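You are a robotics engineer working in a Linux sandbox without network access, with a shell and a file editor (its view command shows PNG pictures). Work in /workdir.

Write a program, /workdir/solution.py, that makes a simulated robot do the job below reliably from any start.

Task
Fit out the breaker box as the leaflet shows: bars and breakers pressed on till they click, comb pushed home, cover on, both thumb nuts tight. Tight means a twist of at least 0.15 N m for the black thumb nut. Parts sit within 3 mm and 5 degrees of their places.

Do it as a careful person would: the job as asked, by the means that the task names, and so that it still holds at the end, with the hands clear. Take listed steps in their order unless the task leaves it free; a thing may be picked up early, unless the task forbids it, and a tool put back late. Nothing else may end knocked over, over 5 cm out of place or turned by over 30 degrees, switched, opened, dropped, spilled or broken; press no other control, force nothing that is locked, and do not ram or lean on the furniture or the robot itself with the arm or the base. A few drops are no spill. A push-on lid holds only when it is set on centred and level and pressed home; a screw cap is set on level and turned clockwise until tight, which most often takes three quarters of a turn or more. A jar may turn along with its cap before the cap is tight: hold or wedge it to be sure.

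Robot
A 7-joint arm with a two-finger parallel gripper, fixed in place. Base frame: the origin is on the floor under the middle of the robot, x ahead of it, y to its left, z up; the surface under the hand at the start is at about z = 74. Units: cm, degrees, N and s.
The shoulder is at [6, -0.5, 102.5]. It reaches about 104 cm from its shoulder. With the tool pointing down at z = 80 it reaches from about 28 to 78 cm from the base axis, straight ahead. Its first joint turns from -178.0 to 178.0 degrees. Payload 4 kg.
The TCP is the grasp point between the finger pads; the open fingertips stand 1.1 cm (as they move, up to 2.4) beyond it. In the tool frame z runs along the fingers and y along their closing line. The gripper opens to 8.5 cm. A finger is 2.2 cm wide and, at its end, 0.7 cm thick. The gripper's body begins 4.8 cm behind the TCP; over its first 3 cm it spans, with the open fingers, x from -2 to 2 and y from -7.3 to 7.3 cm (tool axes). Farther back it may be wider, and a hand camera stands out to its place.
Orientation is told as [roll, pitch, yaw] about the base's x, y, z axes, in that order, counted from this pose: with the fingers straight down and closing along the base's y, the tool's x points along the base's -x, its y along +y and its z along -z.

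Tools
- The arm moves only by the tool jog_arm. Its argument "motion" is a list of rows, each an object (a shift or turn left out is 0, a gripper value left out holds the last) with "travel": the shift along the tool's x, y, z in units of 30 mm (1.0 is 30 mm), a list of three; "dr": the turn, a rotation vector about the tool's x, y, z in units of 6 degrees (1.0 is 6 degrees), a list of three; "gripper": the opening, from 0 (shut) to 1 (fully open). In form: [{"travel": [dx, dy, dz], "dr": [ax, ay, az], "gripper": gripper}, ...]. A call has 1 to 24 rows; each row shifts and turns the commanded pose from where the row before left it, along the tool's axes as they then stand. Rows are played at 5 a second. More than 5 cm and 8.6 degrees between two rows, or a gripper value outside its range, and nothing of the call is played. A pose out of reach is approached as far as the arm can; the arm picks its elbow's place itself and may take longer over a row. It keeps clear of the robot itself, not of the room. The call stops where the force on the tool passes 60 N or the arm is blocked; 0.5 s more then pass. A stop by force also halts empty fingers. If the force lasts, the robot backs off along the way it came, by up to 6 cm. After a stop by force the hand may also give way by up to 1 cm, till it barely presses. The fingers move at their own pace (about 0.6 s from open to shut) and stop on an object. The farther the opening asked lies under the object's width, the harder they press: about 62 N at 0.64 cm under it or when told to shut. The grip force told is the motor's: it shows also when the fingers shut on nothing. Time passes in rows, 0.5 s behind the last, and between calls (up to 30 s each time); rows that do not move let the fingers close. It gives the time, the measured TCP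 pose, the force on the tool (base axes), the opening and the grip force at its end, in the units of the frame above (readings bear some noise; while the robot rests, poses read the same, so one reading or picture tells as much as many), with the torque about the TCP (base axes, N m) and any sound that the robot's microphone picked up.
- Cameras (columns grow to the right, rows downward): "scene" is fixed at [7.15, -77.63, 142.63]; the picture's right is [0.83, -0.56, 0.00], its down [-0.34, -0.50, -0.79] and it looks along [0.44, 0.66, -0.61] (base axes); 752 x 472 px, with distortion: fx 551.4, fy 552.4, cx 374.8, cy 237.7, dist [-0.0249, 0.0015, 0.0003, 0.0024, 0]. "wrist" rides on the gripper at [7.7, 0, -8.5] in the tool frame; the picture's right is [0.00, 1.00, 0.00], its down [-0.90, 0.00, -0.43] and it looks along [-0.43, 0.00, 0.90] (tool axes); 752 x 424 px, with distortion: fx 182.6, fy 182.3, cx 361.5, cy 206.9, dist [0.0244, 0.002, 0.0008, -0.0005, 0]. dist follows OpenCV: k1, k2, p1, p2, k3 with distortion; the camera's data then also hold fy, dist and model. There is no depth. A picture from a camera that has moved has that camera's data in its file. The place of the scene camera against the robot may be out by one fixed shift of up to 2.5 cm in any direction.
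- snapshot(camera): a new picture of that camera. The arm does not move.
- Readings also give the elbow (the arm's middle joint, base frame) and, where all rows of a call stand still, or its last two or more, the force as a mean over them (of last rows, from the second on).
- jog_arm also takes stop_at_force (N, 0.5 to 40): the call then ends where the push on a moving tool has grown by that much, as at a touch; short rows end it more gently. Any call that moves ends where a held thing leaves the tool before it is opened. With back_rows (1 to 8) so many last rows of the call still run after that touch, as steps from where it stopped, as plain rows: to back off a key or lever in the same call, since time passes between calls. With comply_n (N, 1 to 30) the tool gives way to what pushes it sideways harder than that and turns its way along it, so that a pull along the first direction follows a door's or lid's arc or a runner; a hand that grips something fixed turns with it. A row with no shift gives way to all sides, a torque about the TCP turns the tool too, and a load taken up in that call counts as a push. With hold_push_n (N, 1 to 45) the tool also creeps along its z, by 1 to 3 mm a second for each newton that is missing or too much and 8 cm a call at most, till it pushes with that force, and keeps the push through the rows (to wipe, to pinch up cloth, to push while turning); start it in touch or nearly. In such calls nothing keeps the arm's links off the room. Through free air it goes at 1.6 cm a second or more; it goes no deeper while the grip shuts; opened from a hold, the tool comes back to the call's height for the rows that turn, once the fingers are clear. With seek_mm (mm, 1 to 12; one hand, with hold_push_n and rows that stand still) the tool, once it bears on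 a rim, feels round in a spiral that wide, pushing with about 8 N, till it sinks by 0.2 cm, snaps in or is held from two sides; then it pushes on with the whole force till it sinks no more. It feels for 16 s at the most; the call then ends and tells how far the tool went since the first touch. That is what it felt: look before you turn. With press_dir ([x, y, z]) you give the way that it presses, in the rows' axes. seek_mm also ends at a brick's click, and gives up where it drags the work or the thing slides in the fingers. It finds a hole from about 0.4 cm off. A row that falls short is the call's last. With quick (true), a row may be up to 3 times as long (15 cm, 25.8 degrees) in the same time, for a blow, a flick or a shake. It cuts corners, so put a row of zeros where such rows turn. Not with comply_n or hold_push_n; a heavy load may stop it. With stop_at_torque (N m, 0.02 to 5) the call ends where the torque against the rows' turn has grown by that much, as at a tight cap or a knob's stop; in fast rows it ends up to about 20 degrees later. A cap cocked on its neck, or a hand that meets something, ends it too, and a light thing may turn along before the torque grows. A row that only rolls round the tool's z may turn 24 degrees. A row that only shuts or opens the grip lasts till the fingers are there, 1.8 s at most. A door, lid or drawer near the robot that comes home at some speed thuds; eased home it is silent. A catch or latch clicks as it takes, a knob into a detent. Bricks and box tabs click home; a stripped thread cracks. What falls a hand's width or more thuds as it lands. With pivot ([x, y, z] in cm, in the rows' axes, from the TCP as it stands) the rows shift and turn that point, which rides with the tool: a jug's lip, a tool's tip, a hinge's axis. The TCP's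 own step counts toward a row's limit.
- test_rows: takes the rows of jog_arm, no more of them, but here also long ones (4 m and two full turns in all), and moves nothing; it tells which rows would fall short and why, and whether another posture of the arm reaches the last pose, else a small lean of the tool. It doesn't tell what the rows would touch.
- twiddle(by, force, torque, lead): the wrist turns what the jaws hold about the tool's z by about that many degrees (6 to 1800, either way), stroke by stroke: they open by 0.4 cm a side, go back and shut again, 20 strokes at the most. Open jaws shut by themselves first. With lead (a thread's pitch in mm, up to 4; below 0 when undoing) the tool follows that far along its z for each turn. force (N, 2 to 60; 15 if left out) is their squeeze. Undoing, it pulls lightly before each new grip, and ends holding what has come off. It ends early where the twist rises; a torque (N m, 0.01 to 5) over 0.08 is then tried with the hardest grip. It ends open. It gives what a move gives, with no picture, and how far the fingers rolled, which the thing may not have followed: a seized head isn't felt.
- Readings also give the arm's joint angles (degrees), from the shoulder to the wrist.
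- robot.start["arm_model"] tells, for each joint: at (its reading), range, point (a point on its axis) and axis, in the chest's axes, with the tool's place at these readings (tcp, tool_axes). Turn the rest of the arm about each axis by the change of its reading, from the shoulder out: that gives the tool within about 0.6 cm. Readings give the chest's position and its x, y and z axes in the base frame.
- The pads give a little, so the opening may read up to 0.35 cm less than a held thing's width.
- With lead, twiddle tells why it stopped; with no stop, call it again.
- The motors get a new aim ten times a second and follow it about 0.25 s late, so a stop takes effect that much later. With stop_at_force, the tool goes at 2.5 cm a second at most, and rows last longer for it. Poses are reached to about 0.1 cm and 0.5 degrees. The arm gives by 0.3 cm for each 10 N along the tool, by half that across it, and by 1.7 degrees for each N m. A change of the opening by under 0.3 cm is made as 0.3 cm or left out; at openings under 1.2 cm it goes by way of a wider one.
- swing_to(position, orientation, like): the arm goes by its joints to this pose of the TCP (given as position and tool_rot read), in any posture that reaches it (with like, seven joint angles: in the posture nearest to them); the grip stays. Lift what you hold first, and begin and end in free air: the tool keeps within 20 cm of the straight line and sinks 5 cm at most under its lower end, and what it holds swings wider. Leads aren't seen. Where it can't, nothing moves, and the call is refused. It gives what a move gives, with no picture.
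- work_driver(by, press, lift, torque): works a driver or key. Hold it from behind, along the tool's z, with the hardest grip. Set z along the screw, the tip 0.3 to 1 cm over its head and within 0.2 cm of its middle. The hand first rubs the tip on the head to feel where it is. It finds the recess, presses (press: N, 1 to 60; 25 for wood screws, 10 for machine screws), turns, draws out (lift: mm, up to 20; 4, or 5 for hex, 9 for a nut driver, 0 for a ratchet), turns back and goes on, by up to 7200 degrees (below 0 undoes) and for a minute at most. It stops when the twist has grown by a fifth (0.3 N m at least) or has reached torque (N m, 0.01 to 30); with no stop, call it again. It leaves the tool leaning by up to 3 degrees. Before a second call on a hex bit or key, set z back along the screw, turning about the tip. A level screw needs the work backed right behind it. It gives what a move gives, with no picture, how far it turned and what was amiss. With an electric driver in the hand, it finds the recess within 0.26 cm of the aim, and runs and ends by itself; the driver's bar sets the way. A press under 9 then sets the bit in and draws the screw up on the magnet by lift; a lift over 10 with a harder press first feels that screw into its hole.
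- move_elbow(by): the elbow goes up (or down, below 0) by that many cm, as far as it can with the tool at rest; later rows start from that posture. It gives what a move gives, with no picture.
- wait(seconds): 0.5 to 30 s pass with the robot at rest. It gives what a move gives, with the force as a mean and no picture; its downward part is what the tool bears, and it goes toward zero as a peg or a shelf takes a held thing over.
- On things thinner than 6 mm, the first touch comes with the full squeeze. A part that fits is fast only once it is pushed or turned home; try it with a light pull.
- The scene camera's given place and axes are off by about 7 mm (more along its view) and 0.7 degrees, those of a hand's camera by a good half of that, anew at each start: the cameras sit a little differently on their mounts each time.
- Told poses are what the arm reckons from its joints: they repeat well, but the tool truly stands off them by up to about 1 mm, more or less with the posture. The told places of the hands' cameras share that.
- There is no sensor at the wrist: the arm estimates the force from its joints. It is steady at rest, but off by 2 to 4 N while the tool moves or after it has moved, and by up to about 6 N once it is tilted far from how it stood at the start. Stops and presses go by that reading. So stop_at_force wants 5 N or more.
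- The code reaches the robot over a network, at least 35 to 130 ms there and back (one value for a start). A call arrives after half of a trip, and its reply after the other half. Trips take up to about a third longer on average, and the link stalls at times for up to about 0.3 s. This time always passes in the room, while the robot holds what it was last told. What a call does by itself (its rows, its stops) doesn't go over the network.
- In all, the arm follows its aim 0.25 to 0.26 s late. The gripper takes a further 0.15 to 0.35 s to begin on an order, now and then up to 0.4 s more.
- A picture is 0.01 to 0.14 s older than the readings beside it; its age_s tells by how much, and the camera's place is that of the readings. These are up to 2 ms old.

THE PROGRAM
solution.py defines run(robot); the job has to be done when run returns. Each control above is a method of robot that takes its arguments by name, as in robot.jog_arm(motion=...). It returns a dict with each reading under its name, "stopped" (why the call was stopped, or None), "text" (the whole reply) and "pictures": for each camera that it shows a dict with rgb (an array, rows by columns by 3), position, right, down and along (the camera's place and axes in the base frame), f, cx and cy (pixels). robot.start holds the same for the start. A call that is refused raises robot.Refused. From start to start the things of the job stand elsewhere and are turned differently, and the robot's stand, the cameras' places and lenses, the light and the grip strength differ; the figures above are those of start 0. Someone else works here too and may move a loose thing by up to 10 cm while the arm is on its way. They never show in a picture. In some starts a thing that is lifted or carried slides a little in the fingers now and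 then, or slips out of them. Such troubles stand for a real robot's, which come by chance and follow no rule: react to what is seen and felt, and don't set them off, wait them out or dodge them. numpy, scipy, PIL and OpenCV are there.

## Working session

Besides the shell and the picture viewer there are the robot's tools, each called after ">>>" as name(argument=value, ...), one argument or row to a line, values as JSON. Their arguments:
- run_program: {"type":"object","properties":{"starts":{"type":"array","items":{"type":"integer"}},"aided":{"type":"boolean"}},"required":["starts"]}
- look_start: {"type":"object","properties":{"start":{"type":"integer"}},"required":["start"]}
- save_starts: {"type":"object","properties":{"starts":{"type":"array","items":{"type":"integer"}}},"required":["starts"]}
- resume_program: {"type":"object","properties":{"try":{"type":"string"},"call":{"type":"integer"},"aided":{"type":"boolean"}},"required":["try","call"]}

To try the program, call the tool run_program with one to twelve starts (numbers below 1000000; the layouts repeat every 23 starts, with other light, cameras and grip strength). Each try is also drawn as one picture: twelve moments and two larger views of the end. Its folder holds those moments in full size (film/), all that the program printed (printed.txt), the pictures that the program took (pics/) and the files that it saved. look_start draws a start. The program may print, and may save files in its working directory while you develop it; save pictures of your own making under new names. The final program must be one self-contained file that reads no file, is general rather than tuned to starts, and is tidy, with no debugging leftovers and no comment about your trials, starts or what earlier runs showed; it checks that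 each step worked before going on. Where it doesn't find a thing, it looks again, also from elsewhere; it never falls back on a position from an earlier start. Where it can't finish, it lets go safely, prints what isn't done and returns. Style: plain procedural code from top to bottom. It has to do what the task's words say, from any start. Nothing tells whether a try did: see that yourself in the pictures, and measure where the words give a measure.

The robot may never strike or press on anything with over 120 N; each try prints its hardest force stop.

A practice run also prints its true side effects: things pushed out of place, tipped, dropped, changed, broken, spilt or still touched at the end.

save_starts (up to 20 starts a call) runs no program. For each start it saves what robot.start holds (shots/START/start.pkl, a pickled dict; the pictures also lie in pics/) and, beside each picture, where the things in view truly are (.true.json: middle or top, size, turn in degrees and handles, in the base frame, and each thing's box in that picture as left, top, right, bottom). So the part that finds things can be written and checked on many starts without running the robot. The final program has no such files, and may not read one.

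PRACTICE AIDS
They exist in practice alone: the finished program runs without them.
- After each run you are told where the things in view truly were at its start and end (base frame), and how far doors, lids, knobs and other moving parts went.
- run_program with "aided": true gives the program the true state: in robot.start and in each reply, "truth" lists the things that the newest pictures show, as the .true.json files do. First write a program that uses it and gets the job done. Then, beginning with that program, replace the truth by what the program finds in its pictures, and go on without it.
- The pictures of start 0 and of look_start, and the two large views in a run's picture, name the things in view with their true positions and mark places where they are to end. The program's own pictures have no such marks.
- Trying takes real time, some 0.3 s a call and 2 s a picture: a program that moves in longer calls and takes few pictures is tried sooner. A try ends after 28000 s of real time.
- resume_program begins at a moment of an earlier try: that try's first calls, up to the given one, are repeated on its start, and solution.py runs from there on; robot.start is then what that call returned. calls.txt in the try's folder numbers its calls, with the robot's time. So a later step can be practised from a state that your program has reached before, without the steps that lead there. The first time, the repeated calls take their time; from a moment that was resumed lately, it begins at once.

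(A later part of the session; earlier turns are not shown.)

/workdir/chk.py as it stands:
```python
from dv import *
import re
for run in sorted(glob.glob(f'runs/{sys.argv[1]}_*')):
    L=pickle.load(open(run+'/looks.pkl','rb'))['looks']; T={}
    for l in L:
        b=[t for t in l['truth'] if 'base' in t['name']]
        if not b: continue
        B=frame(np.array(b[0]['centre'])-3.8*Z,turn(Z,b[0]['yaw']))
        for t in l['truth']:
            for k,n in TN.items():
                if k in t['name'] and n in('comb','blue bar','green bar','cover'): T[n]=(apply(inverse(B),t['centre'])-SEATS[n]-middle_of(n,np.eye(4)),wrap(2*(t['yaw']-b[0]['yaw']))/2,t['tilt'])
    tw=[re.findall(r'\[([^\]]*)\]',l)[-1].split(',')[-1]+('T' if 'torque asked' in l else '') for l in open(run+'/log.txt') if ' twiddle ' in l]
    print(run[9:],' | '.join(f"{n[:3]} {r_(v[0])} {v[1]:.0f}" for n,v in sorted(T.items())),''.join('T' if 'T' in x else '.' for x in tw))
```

>>> run_program(
  starts=[74,77,78,79,81,82,84,87,88,90,91,66],
  aided=true,
)

```text
start 74: the program ran to its end; ended at 1281 s after 546 calls; force stops 0; side effects: none; picture: runs/037_start74/film.png
truly, at the start (base frame, cm): breaker box base middle [63.5, 6.0, 77.8], turned -90.0 degrees; orange comb busbar middle [67.4, 50.5, 74.8], turned -93.0 degrees; breaker box cover middle [59.4, -19.4, 76.7], turned -90.0 degrees; red main switch middle [65.0, 24.0, 75.8], turned 165.0 degrees; earth leakage unit middle [67.1, 32.4, 75.8], turned 60.0 degrees; white breaker middle [56.7, 33.7, 77.5], turned -73.0 degrees; grey breaker middle [56.7, 20.6, 77.5], turned -102.0 degrees; grey breaker middle [64.6, 40.6, 77.5], turned -67.0 degrees; black breaker middle [56.8, 26.3, 77.5], turned -83.0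 degrees; blue neutral bar middle [55.2, 41.8, 74.7], turned 60.0 degrees; green earth bar middle [59.5, 52.6, 74.7], turned -60.0 degrees; black thumb nut middle [52.1, 4.7, 74.7], turned 166.0 degrees; black thumb nut middle [51.8, 14.1, 74.7], turned 3.0 degrees; leaflet middle [83.7, 4.9, 87.3], turned -91.0 degrees
truly, at the end (base frame, cm): breaker box base middle [63.5, 6.0, 77.8], turned -90.0 degrees; breaker box cover middle [63.5, 6.0, 78.5], turned -90.0 degrees; red main switch middle [63.5, 11.6, 78.3], turned -90.0 degrees; earth leakage unit middle [63.5, 7.9, 78.3], turned -90.0 degrees; white breaker middle [63.5, 5.1, 78.3], turned -90.0 degrees; grey breaker middle [63.5, 3.2, 78.3], turned -90.0 degrees; grey breaker middle [63.5, 1.4, 78.3], turned -90.0 degrees; black breaker middle [63.5, -0.5, 78.3], turned -90.0 degrees; black thumb nut middle [69.9, -3.7, 80.5], turned 51.0 degrees; black thumb nut middle [57.1, 15.7, 80.5], turned 84.0 degrees; leaflet middle [83.7, 4.9, 87.3], turned -91.0 degrees

start 77: the program ran to its end; ended at 139 s after 67 calls; force stops 0; side effects: none; picture: runs/037_start77/film.png
truly, at the start (base frame, cm): breaker box base middle [68.5, 1.0, 77.8], turned -90.0 degrees; orange comb busbar middle [61.8, 49.6, 74.8], turned -93.0 degrees; breaker box cover middle [66.3, -33.8, 76.7], turned -95.0 degrees; red main switch middle [71.9, 18.0, 77.5], turned -95.0 degrees; earth leakage unit middle [71.8, 26.5, 77.5], turned -95.0 degrees; white breaker middle [60.4, 26.8, 77.5], turned -102.0 degrees; grey breaker middle [59.5, 18.0, 77.5], turned -82.0 degrees; grey breaker middle [60.7, 36.1, 77.5], turned -76.0 degrees; black breaker middle [59.9, 22.2, 77.5], turned -93.0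 degrees; blue neutral bar middle [56.0, 46.5, 74.7], turned -122.0 degrees; green earth bar middle [69.7, 40.1, 74.7], turned -10.0 degrees; black thumb nut middle [56.8, 10.3, 74.7], turned 165.0 degrees; black thumb nut middle [71.3, -15.5, 74.7], turned 109.0 degrees
truly, at the end (base frame, cm): breaker box base middle [68.5, 1.0, 77.8], turned -90.0 degrees; orange comb busbar middle [61.8, 49.6, 74.8], turned -93.0 degrees; breaker box cover middle [66.3, -33.8, 76.7], turned -95.0 degrees; red main switch middle [71.9, 18.0, 77.5], turned -95.0 degrees; earth leakage unit middle [71.8, 26.5, 77.5], turned -95.0 degrees; white breaker middle [60.4, 26.8, 77.5], turned -102.0 degrees; grey breaker middle [59.5, 18.0, 77.5], turned -82.0 degrees; grey breaker middle [60.7, 36.1, 77.5], turned -76.0 degrees; black breaker middle [59.9, 22.2, 77.5], turned -93.0 degrees; blue neutral bar middle [72.4, -0.7, 75.5], turned 103.0 degrees; green earth bar middle [69.7, 40.1, 74.7], turned -10.0 degrees; black thumb nut middle [56.8, 10.3, 74.7], turned 165.0 degrees; black thumb nut middle [71.3, -15.5, 74.7], turned 109.0 degrees; leaflet middle [88.8, 1.4, 87.3], turned -90.0 degrees
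Stopped: no way to take the blue bar
Not done: blue bar, green bar, main switch, earth leakage unit, white breaker, first grey breaker, second grey breaker, black breaker, comb, cover, first nut, second nut

start 78: the program ran to its end; ended at 1496 s after 620 calls; force stops 0; side effects: none; picture: runs/037_start78/film.png
truly, at the start (base frame, cm): breaker box base middle [63.5, -9.0, 77.8], turned -90.0 degrees; orange comb busbar middle [66.3, 34.0, 74.8], turned 127.0 degrees; breaker box cover middle [61.3, -39.9, 76.7], turned -95.0 degrees; red main switch middle [66.9, 9.2, 77.5], turned -87.0 degrees; earth leakage unit middle [67.4, 14.6, 77.5], turned -91.0 degrees; white breaker middle [54.3, 16.9, 77.5], turned -95.0 degrees; grey breaker middle [57.1, 8.2, 77.5], turned -104.0 degrees; grey breaker middle [55.6, 25.1, 77.5], turned -94.0 degrees; black breaker middle [57.0, 12.5, 77.5], turned -90.0 degrees; blue neutral bar middle [61.9, 45.2, 74.7], turned -178.0 degrees; green earth bar middle [55.1, 31.8, 74.7], turned -148.0 degrees; black thumb nut middle [50.9, 1.4, 74.7], turned 103.0 degrees; black thumb nut middle [52.9, -23.7, 74.7], turned 86.0 degrees
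truly, at the end (base frame, cm): breaker box base middle [63.5, -9.0, 77.8], turned -90.0 degrees; breaker box cover middle [63.4, -8.9, 78.5], turned -90.0 degrees; red main switch middle [63.5, -3.5, 78.3], turned -90.0 degrees; earth leakage unit middle [63.5, -7.2, 78.3], turned -90.0 degrees; white breaker middle [63.5, -9.9, 78.3], turned -90.0 degrees; grey breaker middle [63.5, -13.6, 78.3], turned -90.0 degrees; grey breaker middle [63.5, -11.8, 78.3], turned -90.0 degrees; black breaker middle [63.5, -15.5, 78.3], turned -90.0 degrees; black thumb nut middle [69.9, -18.7, 80.5], turned -162.0 degrees; black thumb nut middle [57.1, 0.7, 80.5], turned 179.0 degrees; leaflet middle [83.4, -10.3, 87.3], turned -90.0 degrees

start 79: the program ran to its end; ended at 1246 s after 527 calls; force stops 0; side effects: none; picture: runs/037_start79/film.png
truly, at the start (base frame, cm): breaker box base middle [58.5, -14.0, 77.8], turned -90.0 degrees; orange comb busbar middle [62.0, 23.9, 74.8], turned -90.0 degrees; breaker box cover middle [55.3, -47.0, 76.7], turned -78.0 degrees; red main switch middle [62.5, 0.9, 77.5], turned -99.0 degrees; earth leakage unit middle [61.3, 11.4, 75.8], turned -124.0 degrees; white breaker middle [50.8, 14.1, 77.5], turned -89.0 degrees; grey breaker middle [52.2, 1.8, 77.5], turned -88.0 degrees; grey breaker middle [52.3, 18.3, 77.5], turned -94.0 degrees; black breaker middle [49.2, 10.3, 77.5], turned -86.0 degrees; blue neutral bar middle [49.1, 23.5, 74.7], turned 37.0 degrees; green earth bar middle [55.0, 31.1, 74.7], turned 44.0 degrees; black thumb nut middle [45.9, -19.6, 74.7], turned -61.0 degrees; black thumb nut middle [46.8, -15.0, 74.7], turned -172.0 degrees; leaflet middle [77.4, -14.0, 87.3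], turned -90.0 degrees
truly, at the end (base frame, cm): breaker box base middle [58.5, -14.0, 77.8], turned -90.0 degrees; breaker box cover middle [58.5, -14.0, 78.5], turned -90.0 degrees; red main switch middle [58.5, -8.5, 78.3], turned -90.0 degrees; earth leakage unit middle [58.5, -12.2, 78.3], turned -90.0 degrees; white breaker middle [58.5, -14.9, 78.3], turned -90.0 degrees; grey breaker middle [58.5, -16.8, 78.3], turned -90.0 degrees; grey breaker middle [58.5, -18.6, 78.3], turned -90.0 degrees; black breaker middle [58.5, -20.5, 78.3], turned -90.0 degrees; black thumb nut middle [64.9, -23.7, 80.5], turned -134.0 degrees; black thumb nut middle [52.1, -4.3, 80.5], turned 63.0 degrees; leaflet middle [77.4, -14.0, 87.3], turned -90.0 degrees

start 81: the program ran to its end; ended at 868 s after 450 calls; force stops 0; side effects: ps stove leaflet was pushed out of place; bb bar0 was pushed out of place; bb bar1 was pushed out of place; ps ring was pushed out of place; picture: runs/037_start81/film.png
truly, at the start (base frame, cm): breaker box base middle [57.1, -0.2, 77.8], turned -90.0 degrees; orange comb busbar middle [52.5, 43.0, 74.8], turned 1.0 degrees; breaker box cover middle [55.5, -34.3, 76.7], turned -92.0 degrees; red main switch middle [62.0, 16.9, 77.5], turned -87.0 degrees; earth leakage unit middle [61.9, 24.5, 77.5], turned -88.0 degrees; white breaker middle [53.1, 29.4, 77.5], turned -85.0 degrees; grey breaker middle [51.4, 14.6, 77.5], turned -106.0 degrees; grey breaker middle [54.2, 34.7, 77.5], turned -86.0 degrees; black breaker middle [50.1, 20.0, 77.5], turned -83.0 degrees; blue neutral bar middle [53.6, 54.4, 74.7], turned -176.0 degrees; green earth bar middle [62.6, 47.4, 74.7], turned -73.0 degrees;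 black thumb nut middle [45.5, 4.3, 74.7], turned 53.0 degrees; black thumb nut middle [53.4, -18.6, 74.7], turned 69.0 degrees; leaflet middle [78.6, 1.5, 87.3], turned -91.0 degrees
truly, at the end (base frame, cm): breaker box base middle [57.1, -0.2, 77.8], turned -90.0 degrees; orange comb busbar middle [52.5, 43.0, 74.8], turned 1.0 degrees; breaker box cover middle [55.5, -34.3, 76.7], turned -92.0 degrees; red main switch middle [57.1, 5.4, 78.3], turned -90.0 degrees; earth leakage unit middle [57.1, 1.7, 78.3], turned -90.0 degrees; white breaker middle [52.5, 23.7, 77.5], turned -93.0 degrees; grey breaker middle [51.4, 14.6, 77.5], turned -106.0 degrees; grey breaker middle [54.2, 34.7, 77.5], turned -86.0 degrees; black breaker middle [50.0, 20.1, 77.5], turned -85.0 degrees; blue neutral bar middle [63.3, 4.3, 76.3], turned -90.0 degrees; green earth bar middle [63.3, -3.7, 76.3], turned -90.0 degrees; black thumb nut middle [45.5, 4.3, 74.7], turned 53.0 degrees; black thumb nut middle [53.4, -18.6, 74.7], turned 69.0 degrees; leaflet middle [78.9, -68.9, 87.3], turned 104.0 degrees
Stopped: not found: white breaker
Not done: white breaker, first grey breaker, second grey breaker, black breaker, comb, cover, first nut, second nut

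start 82: the program ran to its end; ended at 1282 s after 528 calls; force stops 0; side effects: none; picture: runs/037_start82/film.png
truly, at the start (base frame, cm): breaker box base middle [63.5, -4.0, 77.8], turned -90.0 degrees; orange comb busbar middle [67.9, 42.7, 74.8], turned -113.0 degrees; breaker box cover middle [60.4, -36.3, 76.7], turned -87.0 degrees; red main switch middle [66.8, 10.9, 77.5], turned -92.0 degrees; earth leakage unit middle [67.7, 21.3, 75.8], turned -18.0 degrees; white breaker middle [55.2, 22.1, 77.5], turned -85.0 degrees; grey breaker middle [56.6, 11.9, 77.5], turned -70.0 degrees; grey breaker middle [62.7, 29.4, 77.5], turned -84.0 degrees; black breaker middle [57.1, 18.3, 77.5], turned -87.0 degrees; blue neutral bar middle [53.9, 27.0, 74.7], turned 174.0 degrees; green earth bar middle [53.0, 43.8, 74.7], turned 125.0 degrees; black thumb nut middle [68.0, -21.1, 74.7], turned -96.0 degrees; black thumb nut middle [51.2, -3.5, 74.7], turned -52.0 degrees; leaflet middle [82.4, -4.0, 87.3], turned -90.0 degrees
truly, at the end (base frame, cm): breaker box base middle [63.5, -4.0, 77.8], turned -90.0 degrees; breaker box cover middle [63.4, -3.9, 78.5], turned -90.0 degrees; red main switch middle [63.5, 1.6, 78.3], turned -90.0 degrees; earth leakage unit middle [63.5, -2.1, 78.3], turned -90.0 degrees; white breaker middle [63.5, -4.9, 78.3], turned -90.0 degrees; grey breaker middle [63.5, -6.8, 78.3], turned -90.0 degrees; grey breaker middle [63.5, -8.6, 78.3], turned -90.0 degrees; black breaker middle [63.5, -10.5, 78.3], turned -90.0 degrees; black thumb nut middle [69.9, -13.7, 80.5], turned -4.0 degrees; black thumb nut middle [57.1, 5.7, 80.5], turned -175.0 degrees; leaflet middle [82.4, -4.0, 87.3], turned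 -90.0 degrees

start 84: the program ran to its end; ended at 1132 s after 468 calls; force stops 0; side effects: none; picture: runs/037_start84/film.png
truly, at the start (base frame, cm): breaker box base middle [62.0, -8.5, 77.8], turned -88.0 degrees; orange comb busbar middle [59.8, 27.7, 74.8], turned -2.0 degrees; breaker box cover middle [60.8, -50.9, 76.7], turned -92.0 degrees; red main switch middle [68.2, 7.2, 77.5], turned -92.0 degrees; earth leakage unit middle [67.0, 15.9, 77.5], turned -79.0 degrees; white breaker middle [56.7, 16.9, 77.5], turned -88.0 degrees; grey breaker middle [58.4, 8.2, 77.5], turned -103.0 degrees; grey breaker middle [61.1, 22.4, 77.5], turned -88.0 degrees; black breaker middle [56.1, 12.8, 77.5], turned -93.0 degrees; blue neutral bar middle [57.4, 36.9, 74.7], turned 63.0 degrees; green earth bar middle [67.2, 40.5, 74.7], turned -3.0 degrees; black thumb nut middle [66.9, -26.2, 74.7], turned -67.0 degrees; black thumb nut middle [50.4, -6.5, 74.7], turned 77.0 degrees; leaflet middle [82.4, -9.0, 87.3], turned -90.0 degrees
truly, at the end (base frame, cm): breaker box base middle [62.0, -8.5, 77.8], turned -88.0 degrees; breaker box cover middle [61.9, -8.4, 78.5], turned -88.0 degrees; red main switch middle [61.8, -3.0, 78.3], turned -88.0 degrees; earth leakage unit middle [61.9, -6.7, 78.3], turned -88.0 degrees; white breaker middle [62.0, -9.5, 78.3], turned -88.0 degrees; grey breaker middle [62.2, -13.2, 78.3], turned -88.0 degrees; grey breaker middle [62.1, -11.3, 78.3], turned -88.0 degrees; black breaker middle [62.2, -15.0, 78.3], turned -88.0 degrees; black thumb nut middle [55.2, 0.9, 80.5], turned 24.0 degrees; black thumb nut middle [68.8, -18.0, 80.5], turned -31.0 degrees; leaflet middle [82.4, -9.0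, 87.3], turned -90.0 degrees

start 87: the program ran to its end; ended at 1177 s after 500 calls; force stops 0; side effects: none; picture: runs/037_start87/film.png
truly, at the start (base frame, cm): breaker box base middle [58.5, 1.0, 77.8], turned -90.0 degrees; orange comb busbar middle [64.0, 42.3, 74.8], turned -82.0 degrees; breaker box cover middle [56.0, -37.9, 76.7], turned -90.0 degrees; red main switch middle [62.2, 16.7, 77.5], turned -84.0 degrees; earth leakage unit middle [62.3, 23.0, 77.5], turned -99.0 degrees; white breaker middle [55.5, 28.7, 77.5], turned -95.0 degrees; grey breaker middle [50.9, 15.9, 77.5], turned -76.0 degrees; grey breaker middle [53.1, 33.4, 77.5], turned -91.0 degrees; black breaker middle [51.1, 23.9, 77.5], turned -96.0 degrees; blue neutral bar middle [53.2, 53.5, 74.7], turned 82.0 degrees; green earth bar middle [55.0, 38.5, 74.7], turned 145.0 degrees; black thumb nut middle [51.9, -18.7, 74.7], turned -32.0 degrees; black thumb nut middle [46.8, 6.8, 74.7], turned 130.0 degrees
truly, at the end (base frame, cm): breaker box base middle [58.5, 1.0, 77.8], turned -90.0 degrees; breaker box cover middle [58.4, 1.0, 78.5], turned -90.0 degrees; red main switch middle [58.5, 6.5, 78.3], turned -90.0 degrees; earth leakage unit middle [58.5, 2.8, 78.3], turned -90.0 degrees; white breaker middle [58.5, 0.0, 78.3], turned -90.0 degrees; grey breaker middle [58.5, -3.7, 78.3], turned -90.0 degrees; grey breaker middle [58.5, -1.8, 78.3], turned -90.0 degrees; black breaker middle [58.5, -5.5, 78.3], turned -90.0 degrees; black thumb nut middle [52.1, 10.7, 80.5], turned 76.0 degrees; black thumb nut middle [64.9, -8.7, 80.5], turned 16.0 degrees; leaflet middle [77.4, 1.0, 87.3], turned -90.0 degrees

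start 88: the program ran to its end; ended at 1168 s after 448 calls; force stops 0; side effects: none; picture: runs/037_start88/film.png
truly, at the start (base frame, cm): breaker box base middle [54.4, -9.5, 77.8], turned 95.0 degrees; orange comb busbar middle [64.1, 28.3, 74.8], turned -86.0 degrees; breaker box cover middle [55.4, -42.7, 76.7], turned -82.0 degrees; red main switch middle [62.5, 7.2, 77.5], turned -77.0 degrees; earth leakage unit middle [62.0, 13.8, 77.5], turned -86.0 degrees; white breaker middle [52.1, 17.6, 77.5], turned -90.0 degrees; grey breaker middle [49.5, 8.8, 77.5], turned -87.0 degrees; grey breaker middle [55.9, 23.3, 77.5], turned -90.0 degrees; black breaker middle [51.9, 13.8, 77.5], turned -88.0 degrees; blue neutral bar middle [48.1, 25.6, 74.7], turned -88.0 degrees; green earth bar middle [58.7, 36.4, 74.7], turned -103.0 degrees; black thumb nut middle [50.4, -27.7, 74.7], turned -81.0 degrees; black thumb nut middle [63.5, -24.6, 74.7], turned -145.0 degrees; leaflet middle [77.6, 36.0, 87.3], turned 90.0 degrees
truly, at the end (base frame, cm): breaker box base middle [54.4, -9.5, 77.8], turned 95.0 degrees; breaker box cover middle [54.4, -9.5, 78.5], turned 95.0 degrees; red main switch middle [54.8, -15.1, 78.3], turned 95.0 degrees; earth leakage unit middle [54.5, -11.4, 78.3], turned 95.0 degrees; white breaker middle [54.3, -8.6, 78.4], turned 95.0 degrees; grey breaker middle [54.0, -4.9, 78.3], turned 95.0 degrees; grey breaker middle [54.1, -6.7, 78.4], turned 95.0 degrees; black breaker middle [53.8, -3.1, 78.3], turned 95.0 degrees; black thumb nut middle [47.2, -0.4, 80.5], turned -164.0 degrees; black thumb nut middle [61.5, -18.7, 80.5], turned 124.0 degrees; leaflet middle [78.6, -8.1, 87.3], turned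 -89.0 degrees; leaflet middle [77.6, -54.0, 87.3], turned 90.0 degrees

start 90: the program ran to its end; ended at 1230 s after 495 calls; force stops 0; side effects: none; picture: runs/037_start90/film.png
truly, at the start (base frame, cm): breaker box base middle [68.5, 6.0, 77.8], turned -90.0 degrees; orange comb busbar middle [73.5, 43.9, 74.8], turned -89.0 degrees; breaker box cover middle [65.9, -25.8, 76.7], turned -91.0 degrees; red main switch middle [71.9, 24.3, 77.5], turned -87.0 degrees; earth leakage unit middle [71.9, 29.8, 77.5], turned -93.0 degrees; white breaker middle [61.9, 33.1, 77.5], turned -81.0 degrees; grey breaker middle [60.9, 22.8, 77.5], turned -85.0 degrees; grey breaker middle [64.8, 40.4, 77.5], turned -69.0 degrees; black breaker middle [61.5, 27.7, 77.5], turned -98.0 degrees; blue neutral bar middle [57.0, 49.0, 74.7], turned -108.0 degrees; green earth bar middle [73.1, 55.8, 74.7], turned 1.0 degrees; black thumb nut middle [57.0, -11.1, 74.7], turned 159.0 degrees; black thumb nut middle [56.5, 9.5, 74.7], turned -142.0 degrees
truly, at the end (base frame, cm): breaker box base middle [68.5, 6.0, 77.8], turned -90.0 degrees; breaker box cover middle [68.5, 5.9, 78.5], turned -90.0 degrees; red main switch middle [68.5, 11.5, 78.3], turned -90.0 degrees; earth leakage unit middle [68.5, 7.8, 78.3], turned -90.0 degrees; white breaker middle [68.5, 5.1, 78.3], turned -90.0 degrees; grey breaker middle [68.5, 1.4, 78.3], turned -90.0 degrees; grey breaker middle [68.5, 3.2, 78.3], turned -90.0 degrees; black breaker middle [68.5, -0.5, 78.3], turned -90.0 degrees; black thumb nut middle [62.1, 15.7, 80.5], turned -98.0 degrees; black thumb nut middle [74.9, -3.7, 80.5], turned 95.0 degrees; leaflet middle [87.4, 6.0, 87.3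], turned -90.0 degrees

start 91: the program ran to its end; ended at 1742 s after 811 calls; force stops 0; side effects: none; picture: runs/037_start91/film.png
truly, at the start (base frame, cm): breaker box base middle [58.5, -9.0, 77.8], turned -90.0 degrees; orange comb busbar middle [53.2, 44.2, 74.8], turned -43.0 degrees; breaker box cover middle [58.5, -40.0, 76.7], turned -90.0 degrees; red main switch middle [62.0, 8.7, 77.5], turned -79.0 degrees; earth leakage unit middle [61.2, 22.3, 75.8], turned 126.0 degrees; white breaker middle [51.1, 19.9, 77.5], turned -85.0 degrees; grey breaker middle [51.3, 8.1, 77.5], turned -97.0 degrees; grey breaker middle [49.6, 24.1, 77.5], turned -95.0 degrees; black breaker middle [51.6, 13.2, 77.5], turned -89.0 degrees; blue neutral bar middle [48.9, 30.2, 74.7], turned 160.0 degrees; green earth bar middle [63.6, 33.2, 74.7], turned 95.0 degrees; black thumb nut middle [44.3, -8.7, 74.7], turned 60.0 degrees; black thumb nut middle [54.9, -25.8, 74.7], turned -25.0 degrees; leaflet middle [77.6, 36.0, 87.3], turned 90.0 degrees
truly, at the end (base frame, cm): breaker box base middle [58.5, -9.0, 77.8], turned -90.0 degrees; breaker box cover middle [58.4, -8.9, 78.5], turned -90.0 degrees; red main switch middle [58.5, -3.5, 78.3], turned -90.0 degrees; earth leakage unit middle [58.5, -7.2, 78.3], turned -90.0 degrees; white breaker middle [58.5, -9.9, 78.3], turned -90.0 degrees; grey breaker middle [58.5, -11.8, 78.3], turned -90.0 degrees; grey breaker middle [58.5, -13.6, 78.3], turned -90.0 degrees; black breaker middle [58.5, -15.5, 78.3], turned -90.0 degrees; black thumb nut middle [64.9, -18.7, 80.5], turned 156.0 degrees; black thumb nut middle [52.1, 0.7, 80.5], turned 72.0 degrees; leaflet middle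 [77.4, -9.0, 87.3], turned -90.0 degrees

start 66: the program ran to its end; ended at 1297 s after 540 calls; force stops 0; side effects: none; picture: runs/037_start66/film.png
truly, at the start (base frame, cm): breaker box base middle [73.5, -14.0, 77.8], turned -90.0 degrees; orange comb busbar middle [65.5, 25.0, 74.8], turned 7.0 degrees; breaker box cover middle [70.8, -47.4, 76.7], turned 95.0 degrees; red main switch middle [77.0, 2.4, 77.5], turned -93.0 degrees; earth leakage unit middle [77.0, 11.2, 77.5], turned -116.0 degrees; white breaker middle [66.0, 12.9, 77.5], turned -101.0 degrees; grey breaker middle [66.8, 2.0, 77.5], turned -95.0 degrees; grey breaker middle [64.9, 18.1, 77.5], turned -75.0 degrees; black breaker middle [65.1, 6.2, 77.5], turned -95.0 degrees; blue neutral bar middle [66.6, 32.7, 74.7], turned 100.0 degrees; green earth bar middle [74.2, 21.7, 74.7], turned 95.0 degrees; black thumb nut middle [69.6, -29.6, 74.7], turned 101.0 degrees; black thumb nut middle [62.1, -27.9, 74.7], turned 97.0 degrees
truly, at the end (base frame, cm): breaker box base middle [66.3, -13.9, 77.8], turned -90.0 degrees; breaker box cover middle [66.3, -14.0, 78.5], turned -90.0 degrees; red main switch middle [66.2, -8.4, 78.3], turned -90.0 degrees; earth leakage unit middle [66.3, -12.1, 78.3], turned -90.0 degrees; white breaker middle [66.3, -14.8, 78.3], turned -90.0 degrees; grey breaker middle [66.3, -18.5, 78.3], turned -90.0 degrees; grey breaker middle [66.3, -16.7, 78.3], turned -90.0 degrees; black breaker middle [66.3, -20.4, 78.3], turned -90.0 degrees; black thumb nut middle [59.8, -4.2, 80.5], turned 177.0 degrees; black thumb nut middle [72.7, -23.6, 80.5], turned -172.0 degrees; leaflet middle [92.4, -14.0, 87.3], turned -90.0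 degrees
```

```bash
cd /workdir; export OMP_NUM_THREADS=1 OPENBLAS_NUM_THREADS=1; python chk.py 037; sed -n '/===== blue/,$p' runs/037_start77/log.txt | cut -c1-250; for s in 74 78 79 82 84 87 88 90 91 66; do echo "--$s"; grep -E "PRINT|STOP|unwind" runs/037_start$s/log.txt | sed 1d | cut -c1-150; done
```

```text
start66 blu 0.00 0.00 -0.06 1 | com 0.15 -0.06 -0.00 0 | cov 0.10 0.00 -0.05 0 | gre 0.00 0.00 -0.06 0 ..TT..TTT
start74 blu 0.00 0.00 -0.06 0 | com 0.05 0.04 -0.00 0 | cov 0.00 0.00 -0.05 0 | gre 0.00 0.00 -0.06 0 ..TT..TTT
start77 blu 6.20 -2.30 -0.86 13 | com -50.45 -2.46 -2.00 -3 | cov 34.80 -2.20 -1.85 -5 | gre -42.60 -5.00 -1.66 80 
start78 blu 0.00 0.00 -0.06 0 | com -0.05 -0.06 -0.00 0 | cov -0.10 -0.10 -0.05 0 | gre 0.00 0.00 -0.06 0 ..TT..TTT
start79 blu 0.00 0.00 -0.06 0 | com -0.05 0.04 -0.00 0 | cov 0.00 0.00 -0.05 0 | gre 0.00 0.00 -0.06 0 ..TT..TTT
start81 blu 0.00 -0.00 -0.06 0 | com -45.05 -0.36 -2.00 -89 | cov 34.10 -1.60 -1.85 -2 | gre 58.80 32.70 2.34 0 
start82 blu 0.00 0.00 -0.06 0 | com 0.05 -0.06 -0.00 0 | cov -0.10 -0.10 -0.05 0 | gre 0.00 0.00 -0.06 0 ..TT..TTT
start84 blu 0.01 -0.04 -0.06 0 | com 0.10 -0.03 -0.00 0 | cov -0.10 -0.10 -0.05 0 | gre 0.02 -0.02 -0.06 0 ..TT..TTT
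start87 blu 0.00 0.00 -0.06 0 | com -0.05 -0.06 -0.00 0 | cov 0.00 -0.10 -0.05 0 | gre 0.00 0.00 -0.06 0 ..TT..TTT
start88 blu 0.02 0.01 -0.06 0 | com -0.02 -0.14 -0.00 0 | cov 0.00 0.00 -0.05 0 | gre 0.06 0.01 -0.06 0 ..TT..TTT
start90 blu 0.00 0.00 -0.06 0 | com -0.05 0.04 -0.00 0 | cov 0.10 0.00 -0.05 0 | gre 0.00 0.00 -0.06 0 ..TT..TTT
start91 blu 0.00 0.00 -0.06 0 | com 0.05 -0.06 -0.00 0 | cov -0.10 -0.10 -0.05 0 | gre 0.00 0.00 -0.06 0 ..TT..TTT
  45    65 ===== blue bar
  47    65 GRIP blue bar w5.6 at 55 47 76 t55 r-73 > 70 -18 76 t35 r105
  51    84 look#14 True blue bar q0.82/63 d[0.01 0.00 -0.05 /-0.0 0.2 0.0] err[-0.05 -0.04 0.00 -0]
  53    90 lower 0.05 F -2 -0 0 xy -0.06 0.02
  54    92 shut 5.6
  56    98 STOP stopped in row 22: the held thing left the tool; the commanded pose is now the measured one [] [66.06, -0.28, 87.15] [19.6, 47.1, 4.5, 79.6, 39.3, 57.2, 15.6] [-1.4, -1.8, -1.4]
  56    98 heard thud F [-1.4, -1.8, -1.4]
  57   100 PRINT Trying again: it slipped out of the fingers
  57   100 SEARCH ['blue bar']
  66   108 scan#15:3 truth blue bar {(72.4, -0.7, 75.5): 108} in base ['1.6 4.0 1.5']
  66   108 find blue bar q0.00 77.9 -5.5 74.7 up 0 1 -0 yaw 91
  66   108 fallen blue bar q0.87 72.3 -0.8 75.5 up -0.1 -1.0 -0.2
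  66   108 PRINT Stopped: no way to take the blue bar
  66   108 PRINT Not done: blue bar, green bar, main switch, earth leakage unit, white breaker, first grey breaker, second grey breaker, black breaker, comb, cover, first nut, second nut
  67   139 END real 244 cpu 61
--74
--78
 139   260 STOP stopped in row 2: the held thing left the tool; the commanded pose is now the measured one [] [69.66, -12.63, 82.07] [-10.7, 57.9, 1.8
 140   261 PRINT Trying again: it slipped out of the fingers
 187   346 STOP stopped in row 3: the held thing left the tool; the commanded pose is now the measured one [] [64.68, 0.39, 90.04] [-18.2, 50.8, -40.7
 188   347 PRINT Trying again: it slipped out of the fingers
 207   398 PRINT Trying again: the fingers missed the main switch
 227   453 PRINT Trying again: the fingers missed the main switch
--79
--82
--84
--87
--88
--90
--91
 337   558 STOP stopped in row 5: the held thing left the tool; the commanded pose is now the measured one [] [51.58, 12.87, 89.06] [5.2, 32.6, -15.9,
 338   559 PRINT Trying again: it slipped out of the fingers
 390   668 STOP stopped in row 5: the held thing left the tool; the commanded pose is now the measured one [] [57.26, 13.32, 90.21] [29.3, 38.4, 25.5,
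 391   669 PRINT Trying again: it slipped out of the fingers
 456   800 STOP stopped in row 5: the held thing left the tool; the commanded pose is now the measured one [] [53.07, 43.94, 86.42] [35.3, 56.5, -20.3
 457   801 PRINT Trying again: it slipped out of the fingers
 515   903 STOP stopped in row 6: the held thing left the tool; the commanded pose is now the measured one [] [55.45, 24.96, 86.4] [17.2, 44.0, -17.3,
 516   904 PRINT Trying again: it slipped out of the fingers
--66
 473   843 STOP stopped in row 1: it sank and bears again, or is held from two sides; the commanded pose is now the measured one [] [59.77, -4.32, 83.
```

```bash
cd /workdir; grep -nE "=====|PRINT|STOP|unwind|SEARCH|GRIP|scan#|find |fallen " runs/037_start81/log.txt | sed -n '15,$p' | cut -c1-200
```

```text
15:  45    68 find second grey breaker q0.06 58.3 -18.4 77.5 up 0 0 1 yaw -109
16:  69   121 find main switch q0.74 62.0 16.8 77.6 up -0 0 1 yaw -88
17:  69   121 find second nut q0.28 49.7 29.6 74.7 up 0 0 1 yaw -0
18:  69   121 find white breaker q0.26 54.2 34.6 77.6 up -0 0 1 yaw -85
19:  69   121 find first grey breaker q0.56 54.2 34.6 77.6 up -0 0 1 yaw -85
20:  69   121 find second grey breaker q0.18 59.2 13.3 77.6 up -0 -0 1 yaw 63
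21:  90   156 find second nut q0.62 45.6 4.3 74.7 up 0 0 1 yaw -0
22:  90   156 find white breaker q0.76 53.1 29.5 77.6 up -0 0 1 yaw -86
23:  90   156 find second grey breaker q0.41 50.9 18.8 77.6 up -0 0 1 yaw 134
25:  90   156 ===== blue bar
26:  92   156 GRIP blue bar w2.2 at 53 54 77 t15 r-42 > 54 54 77 t15 r15
32: 108   192 GRIP blue bar w5.6 at 53 56 76 t55 r-77 > 64 36 76 t35 r-89
38: 124   223 GRIP blue bar w1.4 at 63 37 77 t0 r-0 > seat t0 r86
49: 150   265 ===== green bar
50: 152   265 GRIP green bar w5.6 at 61 47 76 t50 r-21 > 73 5 76 t40 r-109
56: 166   296 PRINT Trying again: the place for the green bar was not free
59: 174   309 PRINT Trying again: the place for the green bar was not free
62: 181   315 PRINT Trying again: the place for the green bar was not free
65: 193   334 GRIP green bar w1.4 at 76 -11 77 t0 r-22 > seat t0 r93
67: 200   341 GRIP green bar w1.4 at 76 -11 77 t0 r-32 > seat t0 r93
78: 225   382 ===== main switch
79: 227   382 GRIP main switch w4.5 at 62 17 81 t0 r77 > seat t0 r85
80: 231   386 SEARCH ['second grey breaker']
81: 240   397 scan#46:3 truth second grey breaker {} in base []
82: 240   397 find second grey breaker q0.31 57.8 32.2 77.6 up 0 -0 1 yaw 13
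83: 240   397 fallen second grey breaker q0.27 65.9 11.4 78.0 up 0.0 1.0 0.0
84: 261   440 scan#49:7 truth second grey breaker {} in base []
85: 261   440 find second grey breaker q0.14 87.6 23.0 77.6 up 0 -0 1 yaw -57
86: 261   440 fallen second grey breaker q0.27 57.0 -4.0 79.8 up -0.6 0.2 0.8
87: 261   440 fallen second grey breaker q0.24 65.6 -33.5 77.5 up 0.0 0.0 -1.0
88: 261   440 fallen second grey breaker q0.23 65.6 -32.8 77.5 up 0.0 0.0 -1.0
89: 261   440 fallen second grey breaker q0.20 65.6 -32.2 77.5 up -0.0 -0.0 -1.0
90: 261   440 fallen second grey breaker q0.31 65.8 5.8 77.5 up -0.0 0.0 -1.0
91: 261   440 fallen second grey breaker q0.38 65.5 11.1 77.5 up 0.0 0.0 -1.0
92: 261   440 fallen second grey breaker q0.19 60.5 33.5 78.2 up -0.3 -0.7 -0.6
93: 285   493 scan#56:8 truth second grey breaker {} in base []
94: 285   493 find second grey breaker q0.24 58.8 12.8 77.5 up 0 0 1 yaw 56
95: 285   493 fallen second grey breaker q0.09 67.1 28.4 78.0 up -0.0 -1.0 -0.0
96: 285   493 fallen second grey breaker q0.19 64.5 -34.5 77.2 up 0.1 0.0 1.0
97: 285   493 fallen second grey breaker q0.42 65.9 -10.8 79.3 up -0.3 0.9 -0.2
98: 285   493 fallen second grey breaker q0.18 65.5 -36.1 77.5 up -0.0 -0.0 1.0
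99: 285   493 fallen second grey breaker q0.28 61.9 -4.3 78.5 up -0.5 0.8 -0.2
100: 285   493 fallen second grey breaker q0.09 67.6 25.6 77.5 up 0.0 -0.0 -1.0
101: 285   493 fallen second grey breaker q0.12 68.0 21.7 77.6 up -0.0 -0.0 -1.0
102: 306   544 scan#64:7 truth second grey breaker {} in base []
103: 306   544 find second grey breaker q0.24 52.8 18.7 77.5 up 0 0 1 yaw 150
104: 306   544 fallen second grey breaker q0.25 55.1 12.0 78.0 up 0.0 1.0 -0.0
105: 306   544 fallen second grey breaker q0.27 65.2 -35.9 77.5 up 0.0 0.0 -1.0
106: 306   544 fallen second grey breaker q0.19 65.7 -28.4 77.5 up -0.0 -0.0 -1.0
107: 306   544 fallen second grey breaker q0.41 54.1 9.0 80.2 up -0.5 0.8 -0.3
108: 306   544 fallen second grey breaker q0.19 53.4 0.5 78.0 up 0.0 1.0 0.0
109: 306   544 fallen second grey breaker q0.30 53.6 4.7 77.0 up -0.7 0.4 -0.6
110: 306   544 fallen second grey breaker q0.18 56.6 19.2 77.5 up -0.0 -0.0 -1.0
112: 308   544 GRIP main switch w4.5 at 62 17 81 t0 r77 > seat t0 r85
123: 334   623 ===== earth leakage unit
124: 336   623 GRIP earth leakage unit w4.5 at 62 24 81 t0 r71 > seat t0 r88
135: 362   671 ===== white breaker
136: 364   671 GRIP white breaker w4.5 at 53 29 81 t0 r66 > seat t0 r92
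140: 373   685 STOP stopped in row 3: the held thing left the tool; the commanded pose is now the measured one [] [54.77, 18.39, 90.04] [-11.0, 51.8, -63.3, 82.3, 46.7, 74.2, 38.1] [1.2, 0.1, 0.2]
141: 374   686 PRINT Trying again: it slipped out of the fingers
142: 374   686 SEARCH ['white breaker']
143: 383   696 scan#78:3 truth white breaker {(52.5, 23.7, 77.5): 0} in base ['-23.9 -4.6 3.5']
144: 383   696 find white breaker q0.29 57.0 20.5 77.5 up 0 0 1 yaw -156
145: 383   696 fallen white breaker q0.21 72.9 26.9 77.5 up -0.0 -0.0 -1.0
146: 404   731 scan#81:7 truth white breaker {(52.5, 23.7, 77.5): 0} in base ['-23.9 -4.6 3.5']
147: 404   731 find white breaker q0.29 80.8 -11.9 77.6 up 0 -0 1 yaw -17
148: 404   731 fallen white breaker q0.24 76.4 16.5 77.6 up -0.0 -0.0 -1.0
149: 404   731 fallen white breaker q0.15 68.0 -53.2 77.5 up 0.0 -0.0 -1.0
150: 404   731 fallen white breaker q0.17 80.2 -19.4 78.0 up 0.0 1.0 -0.0
151: 404   731 fallen white breaker q0.21 80.9 -3.8 74.9 up 1.0 -0.0 0.0
152: 404   731 fallen white breaker q0.20 81.0 -3.9 74.9 up -1.0 0.0 0.0
153: 404   731 fallen white breaker q0.21 79.6 17.4 74.9 up -1.0 -0.0 0.0
154: 404   731 fallen white breaker q0.12 71.0 56.7 77.5 up -0.0 0.0 -1.0
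155: 428   785 scan#88:8 truth white breaker {(52.5, 23.7, 77.5): 0} in base ['-23.9 -4.6 3.5']
156: 428   785 find white breaker q0.00 52.5 35.8 77.6 up 0 -0 1 yaw 26
157: 428   785 fallen white breaker q0.12 72.6 32.3 77.5 up -0.0 -0.0 -1.0
158: 428   785 fallen white breaker q0.10 70.2 -49.9 78.0 up 0.0 -1.0 -0.0
159: 428   785 fallen white breaker q0.11 67.6 -52.7 78.0 up -0.0 1.0 0.0
160: 428   785 fallen white breaker q0.24 80.5 -4.0 74.9 up 1.0 -0.0 0.0
161: 428   785 fallen white breaker q0.19 78.7 -4.9 77.6 up 0.0 0.0 -1.0
162: 428   785 fallen white breaker q0.15 74.9 27.7 77.5 up -0.0 -0.0 -1.0
163: 428   785 fallen white breaker q0.11 71.1 54.7 77.6 up -0.0 -0.0 -1.0
164: 449   836 scan#96:7 truth white breaker {(52.5, 23.7, 77.5): 0} in base ['-23.9 -4.6 3.5']
165: 449   836 find white breaker q0.19 53.8 22.0 77.6 up -0 0 1 yaw -96
166: 449   836 fallen white breaker q0.30 76.3 17.4 77.6 up -0.0 -0.0 -1.0
167: 449   836 fallen white breaker q0.24 70.4 -60.7 79.9 up -0.3 0.9 -0.2
168: 449   836 fallen white breaker q0.17 68.1 -52.0 74.9 up -1.0 -0.0 0.0
169: 449   836 fallen white breaker q0.20 80.2 -0.2 77.0 up 0.8 0.5 -0.2
170: 449   836 fallen white breaker q0.22 72.8 25.4 78.0 up 0.0 1.0 0.0
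171: 449   836 fallen white breaker q0.20 72.5 31.5 77.5 up -0.0 -0.0 -1.0
172: 449   836 fallen white breaker q0.18 71.2 50.0 77.5 up -0.0 0.0 -1.0
173: 449   836 PRINT Stopped: not found: white breaker
174: 449   836 PRINT Not done: white breaker, first grey breaker, second grey breaker, black breaker, comb, cover, first nut, second nut
```

```bash
cd /workdir; sed -n 1,25p runs/037_start81/log.txt | cut -c1-200; grep -h survey runs/037_*/log.txt runs/032_*/log.txt | cut -c1-80; ls runs/037_start81 runs/037_start81/pics | head -20
```

```text
   2    10 unwind [ -8.1  13.3 -11.   88.9   2.5  78.2  -2.3]
  11    21 find base q0.52 56.8 0.0 77.8 up -0 0 1 yaw -90
  24    43 SEARCH ['blue bar', 'green bar', 'main switch', 'earth leakage unit', 'white breaker', 'first grey breaker', 'second grey breaker', 'black breaker', 'comb', 'cover', 'first nut', 'second nu
  45    68 find cover q0.49 55.5 -34.2 76.8 up -0 0 1 yaw -92
  45    68 find comb q0.58 52.5 43.0 74.8 up -0 0 1 yaw 0
  45    68 find main switch q0.40 62.0 16.9 77.6 up -0 0 1 yaw -87
  45    68 find earth leakage unit q0.59 61.9 24.4 77.6 up -0 0 1 yaw -87
  45    68 find blue bar q0.85 53.6 54.4 74.7 up -0 1 0 yaw -176
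  45    68 find green bar q0.61 62.6 47.4 74.7 up 0 1 0 yaw -74
  45    68 find first nut q0.56 53.3 -18.6 74.7 up 0 0 1 yaw 0
  45    68 find second nut q0.33 53.2 20.3 74.7 up -0 -0 1 yaw -0
  45    68 find white breaker q0.12 77.1 -51.0 77.6 up 0 -0 1 yaw -179
  45    68 find black breaker q0.56 51.4 14.6 77.6 up -0 0 1 yaw -105
  45    68 find first grey breaker q0.06 58.3 -18.4 77.5 up 0 0 1 yaw -109
  45    68 find second grey breaker q0.06 58.3 -18.4 77.5 up 0 0 1 yaw -109
  69   121 find main switch q0.74 62.0 16.8 77.6 up -0 0 1 yaw -88
  69   121 find second nut q0.28 49.7 29.6 74.7 up 0 0 1 yaw -0
  69   121 find white breaker q0.26 54.2 34.6 77.6 up -0 0 1 yaw -85
  69   121 find first grey breaker q0.56 54.2 34.6 77.6 up -0 0 1 yaw -85
  69   121 find second grey breaker q0.18 59.2 13.3 77.6 up -0 -0 1 yaw 63
  90   156 find second nut q0.62 45.6 4.3 74.7 up 0 0 1 yaw -0
  90   156 find white breaker q0.76 53.1 29.5 77.6 up -0 0 1 yaw -86
  90   156 find second grey breaker q0.41 50.9 18.8 77.6 up -0 0 1 yaw 134
  90   156 survey 42.9 87.3 mount 0.34 -0.42 0.42 /-0.1 -0.1 0.1
  90   156 ===== blue bar
  45    66 survey 58.8 84.0 mount 0.02 0.07 0.42 /-0.6 -0.3 0.0
  45    66 survey 48.6 72.9 mount -0.16 -0.17 -0.24 /-0.3 -0.1 0.1
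  45    65 survey 53.4 78.0 mount 0.12 -0.08 -0.41 /-0.3 0.3 0.2
  45    73 survey 48.0 74.1 mount 0.07 -0.07 1.03 /0.0 0.5 0.1
  45    64 survey 43.8 67.8 mount 0.24 -0.20 0.15 /-0.3 0.2 0.4
  90   156 survey 42.9 87.3 mount 0.34 -0.42 0.42 /-0.1 -0.1 0.1
  45    71 survey 48.3 72.6 mount -0.06 0.12 -0.10 /0.0 0.0 -0.6
  45    65 survey 48.6 72.9 mount -0.15 0.04 -0.28 /-0.2 -0.2 0.4
  45    63 survey 43.5 67.8 mount -0.02 0.24 0.08 /0.1 0.1 0.0
  45    63 survey 43.5 69.3 mount -0.14 -0.02 0.62 /-0.6 0.1 -0.1
  45    63 survey 52.8 77.4 mount 0.07 -0.17 0.34 /0.2 -0.2 0.2
  45    63 survey 43.5 67.5 mount 0.11 -0.20 -0.46 /0.1 -0.2 0.5
  45    64 survey 42.9 67.8 mount -0.33 -0.37 0.18 /0.0 -0.0 -0.1
  45    68 survey 52.5 77.7 mount 0.09 -0.65 0.53 /0.0 -0.0 0.1
  45    70 survey 38.4 62.7 mount -0.07 -0.14 0.64 /-0.0 0.2 -0.2
  45    68 survey 48.6 72.9 mount 0.32 -0.25 0.06 /-0.5 -0.1 -0.2
  45    70 survey 53.4 78.6 mount -0.05 -0.08 0.81 /-0.2 0.1 -0.2
  45    64 survey 43.8 68.4 mount -0.05 0.11 0.16 /-0.0 -0.2 0.4
  45    64 survey 48.6 73.5 mount -0.18 0.14 0.10 /-0.1 0.0 -0.1
  45    71 survey 53.7 80.1 mount 0.29 0.41 0.59 /-0.1 -0.0 0.4
  45    73 survey 53.7 78.3 mount -0.34 0.01 -0.60 /-0.5 -0.3 0.6
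  45    62 survey 53.4 78.3 mount 0.33 -0.26 -0.16 /-0.6 -0.2 -0.2
  45    63 survey 43.8 68.1 mount 0.30 0.15 -0.32 /-0.1 -0.1 0.4
  45    70 survey 58.8 84.0 mount 0.01 0.06 0.42 /-0.6 -0.2 0.0
runs/037_start81:
calls.txt
film
film.png
joints.txt
log.txt
looks.pkl
pics
printed.txt
solution.py

runs/037_start81/pics:
000_scene.json
000_scene.png
000_wrist.json
000_wrist.png
006_wrist.json
006_wrist.png
010_wrist.json
010_wrist.png
```

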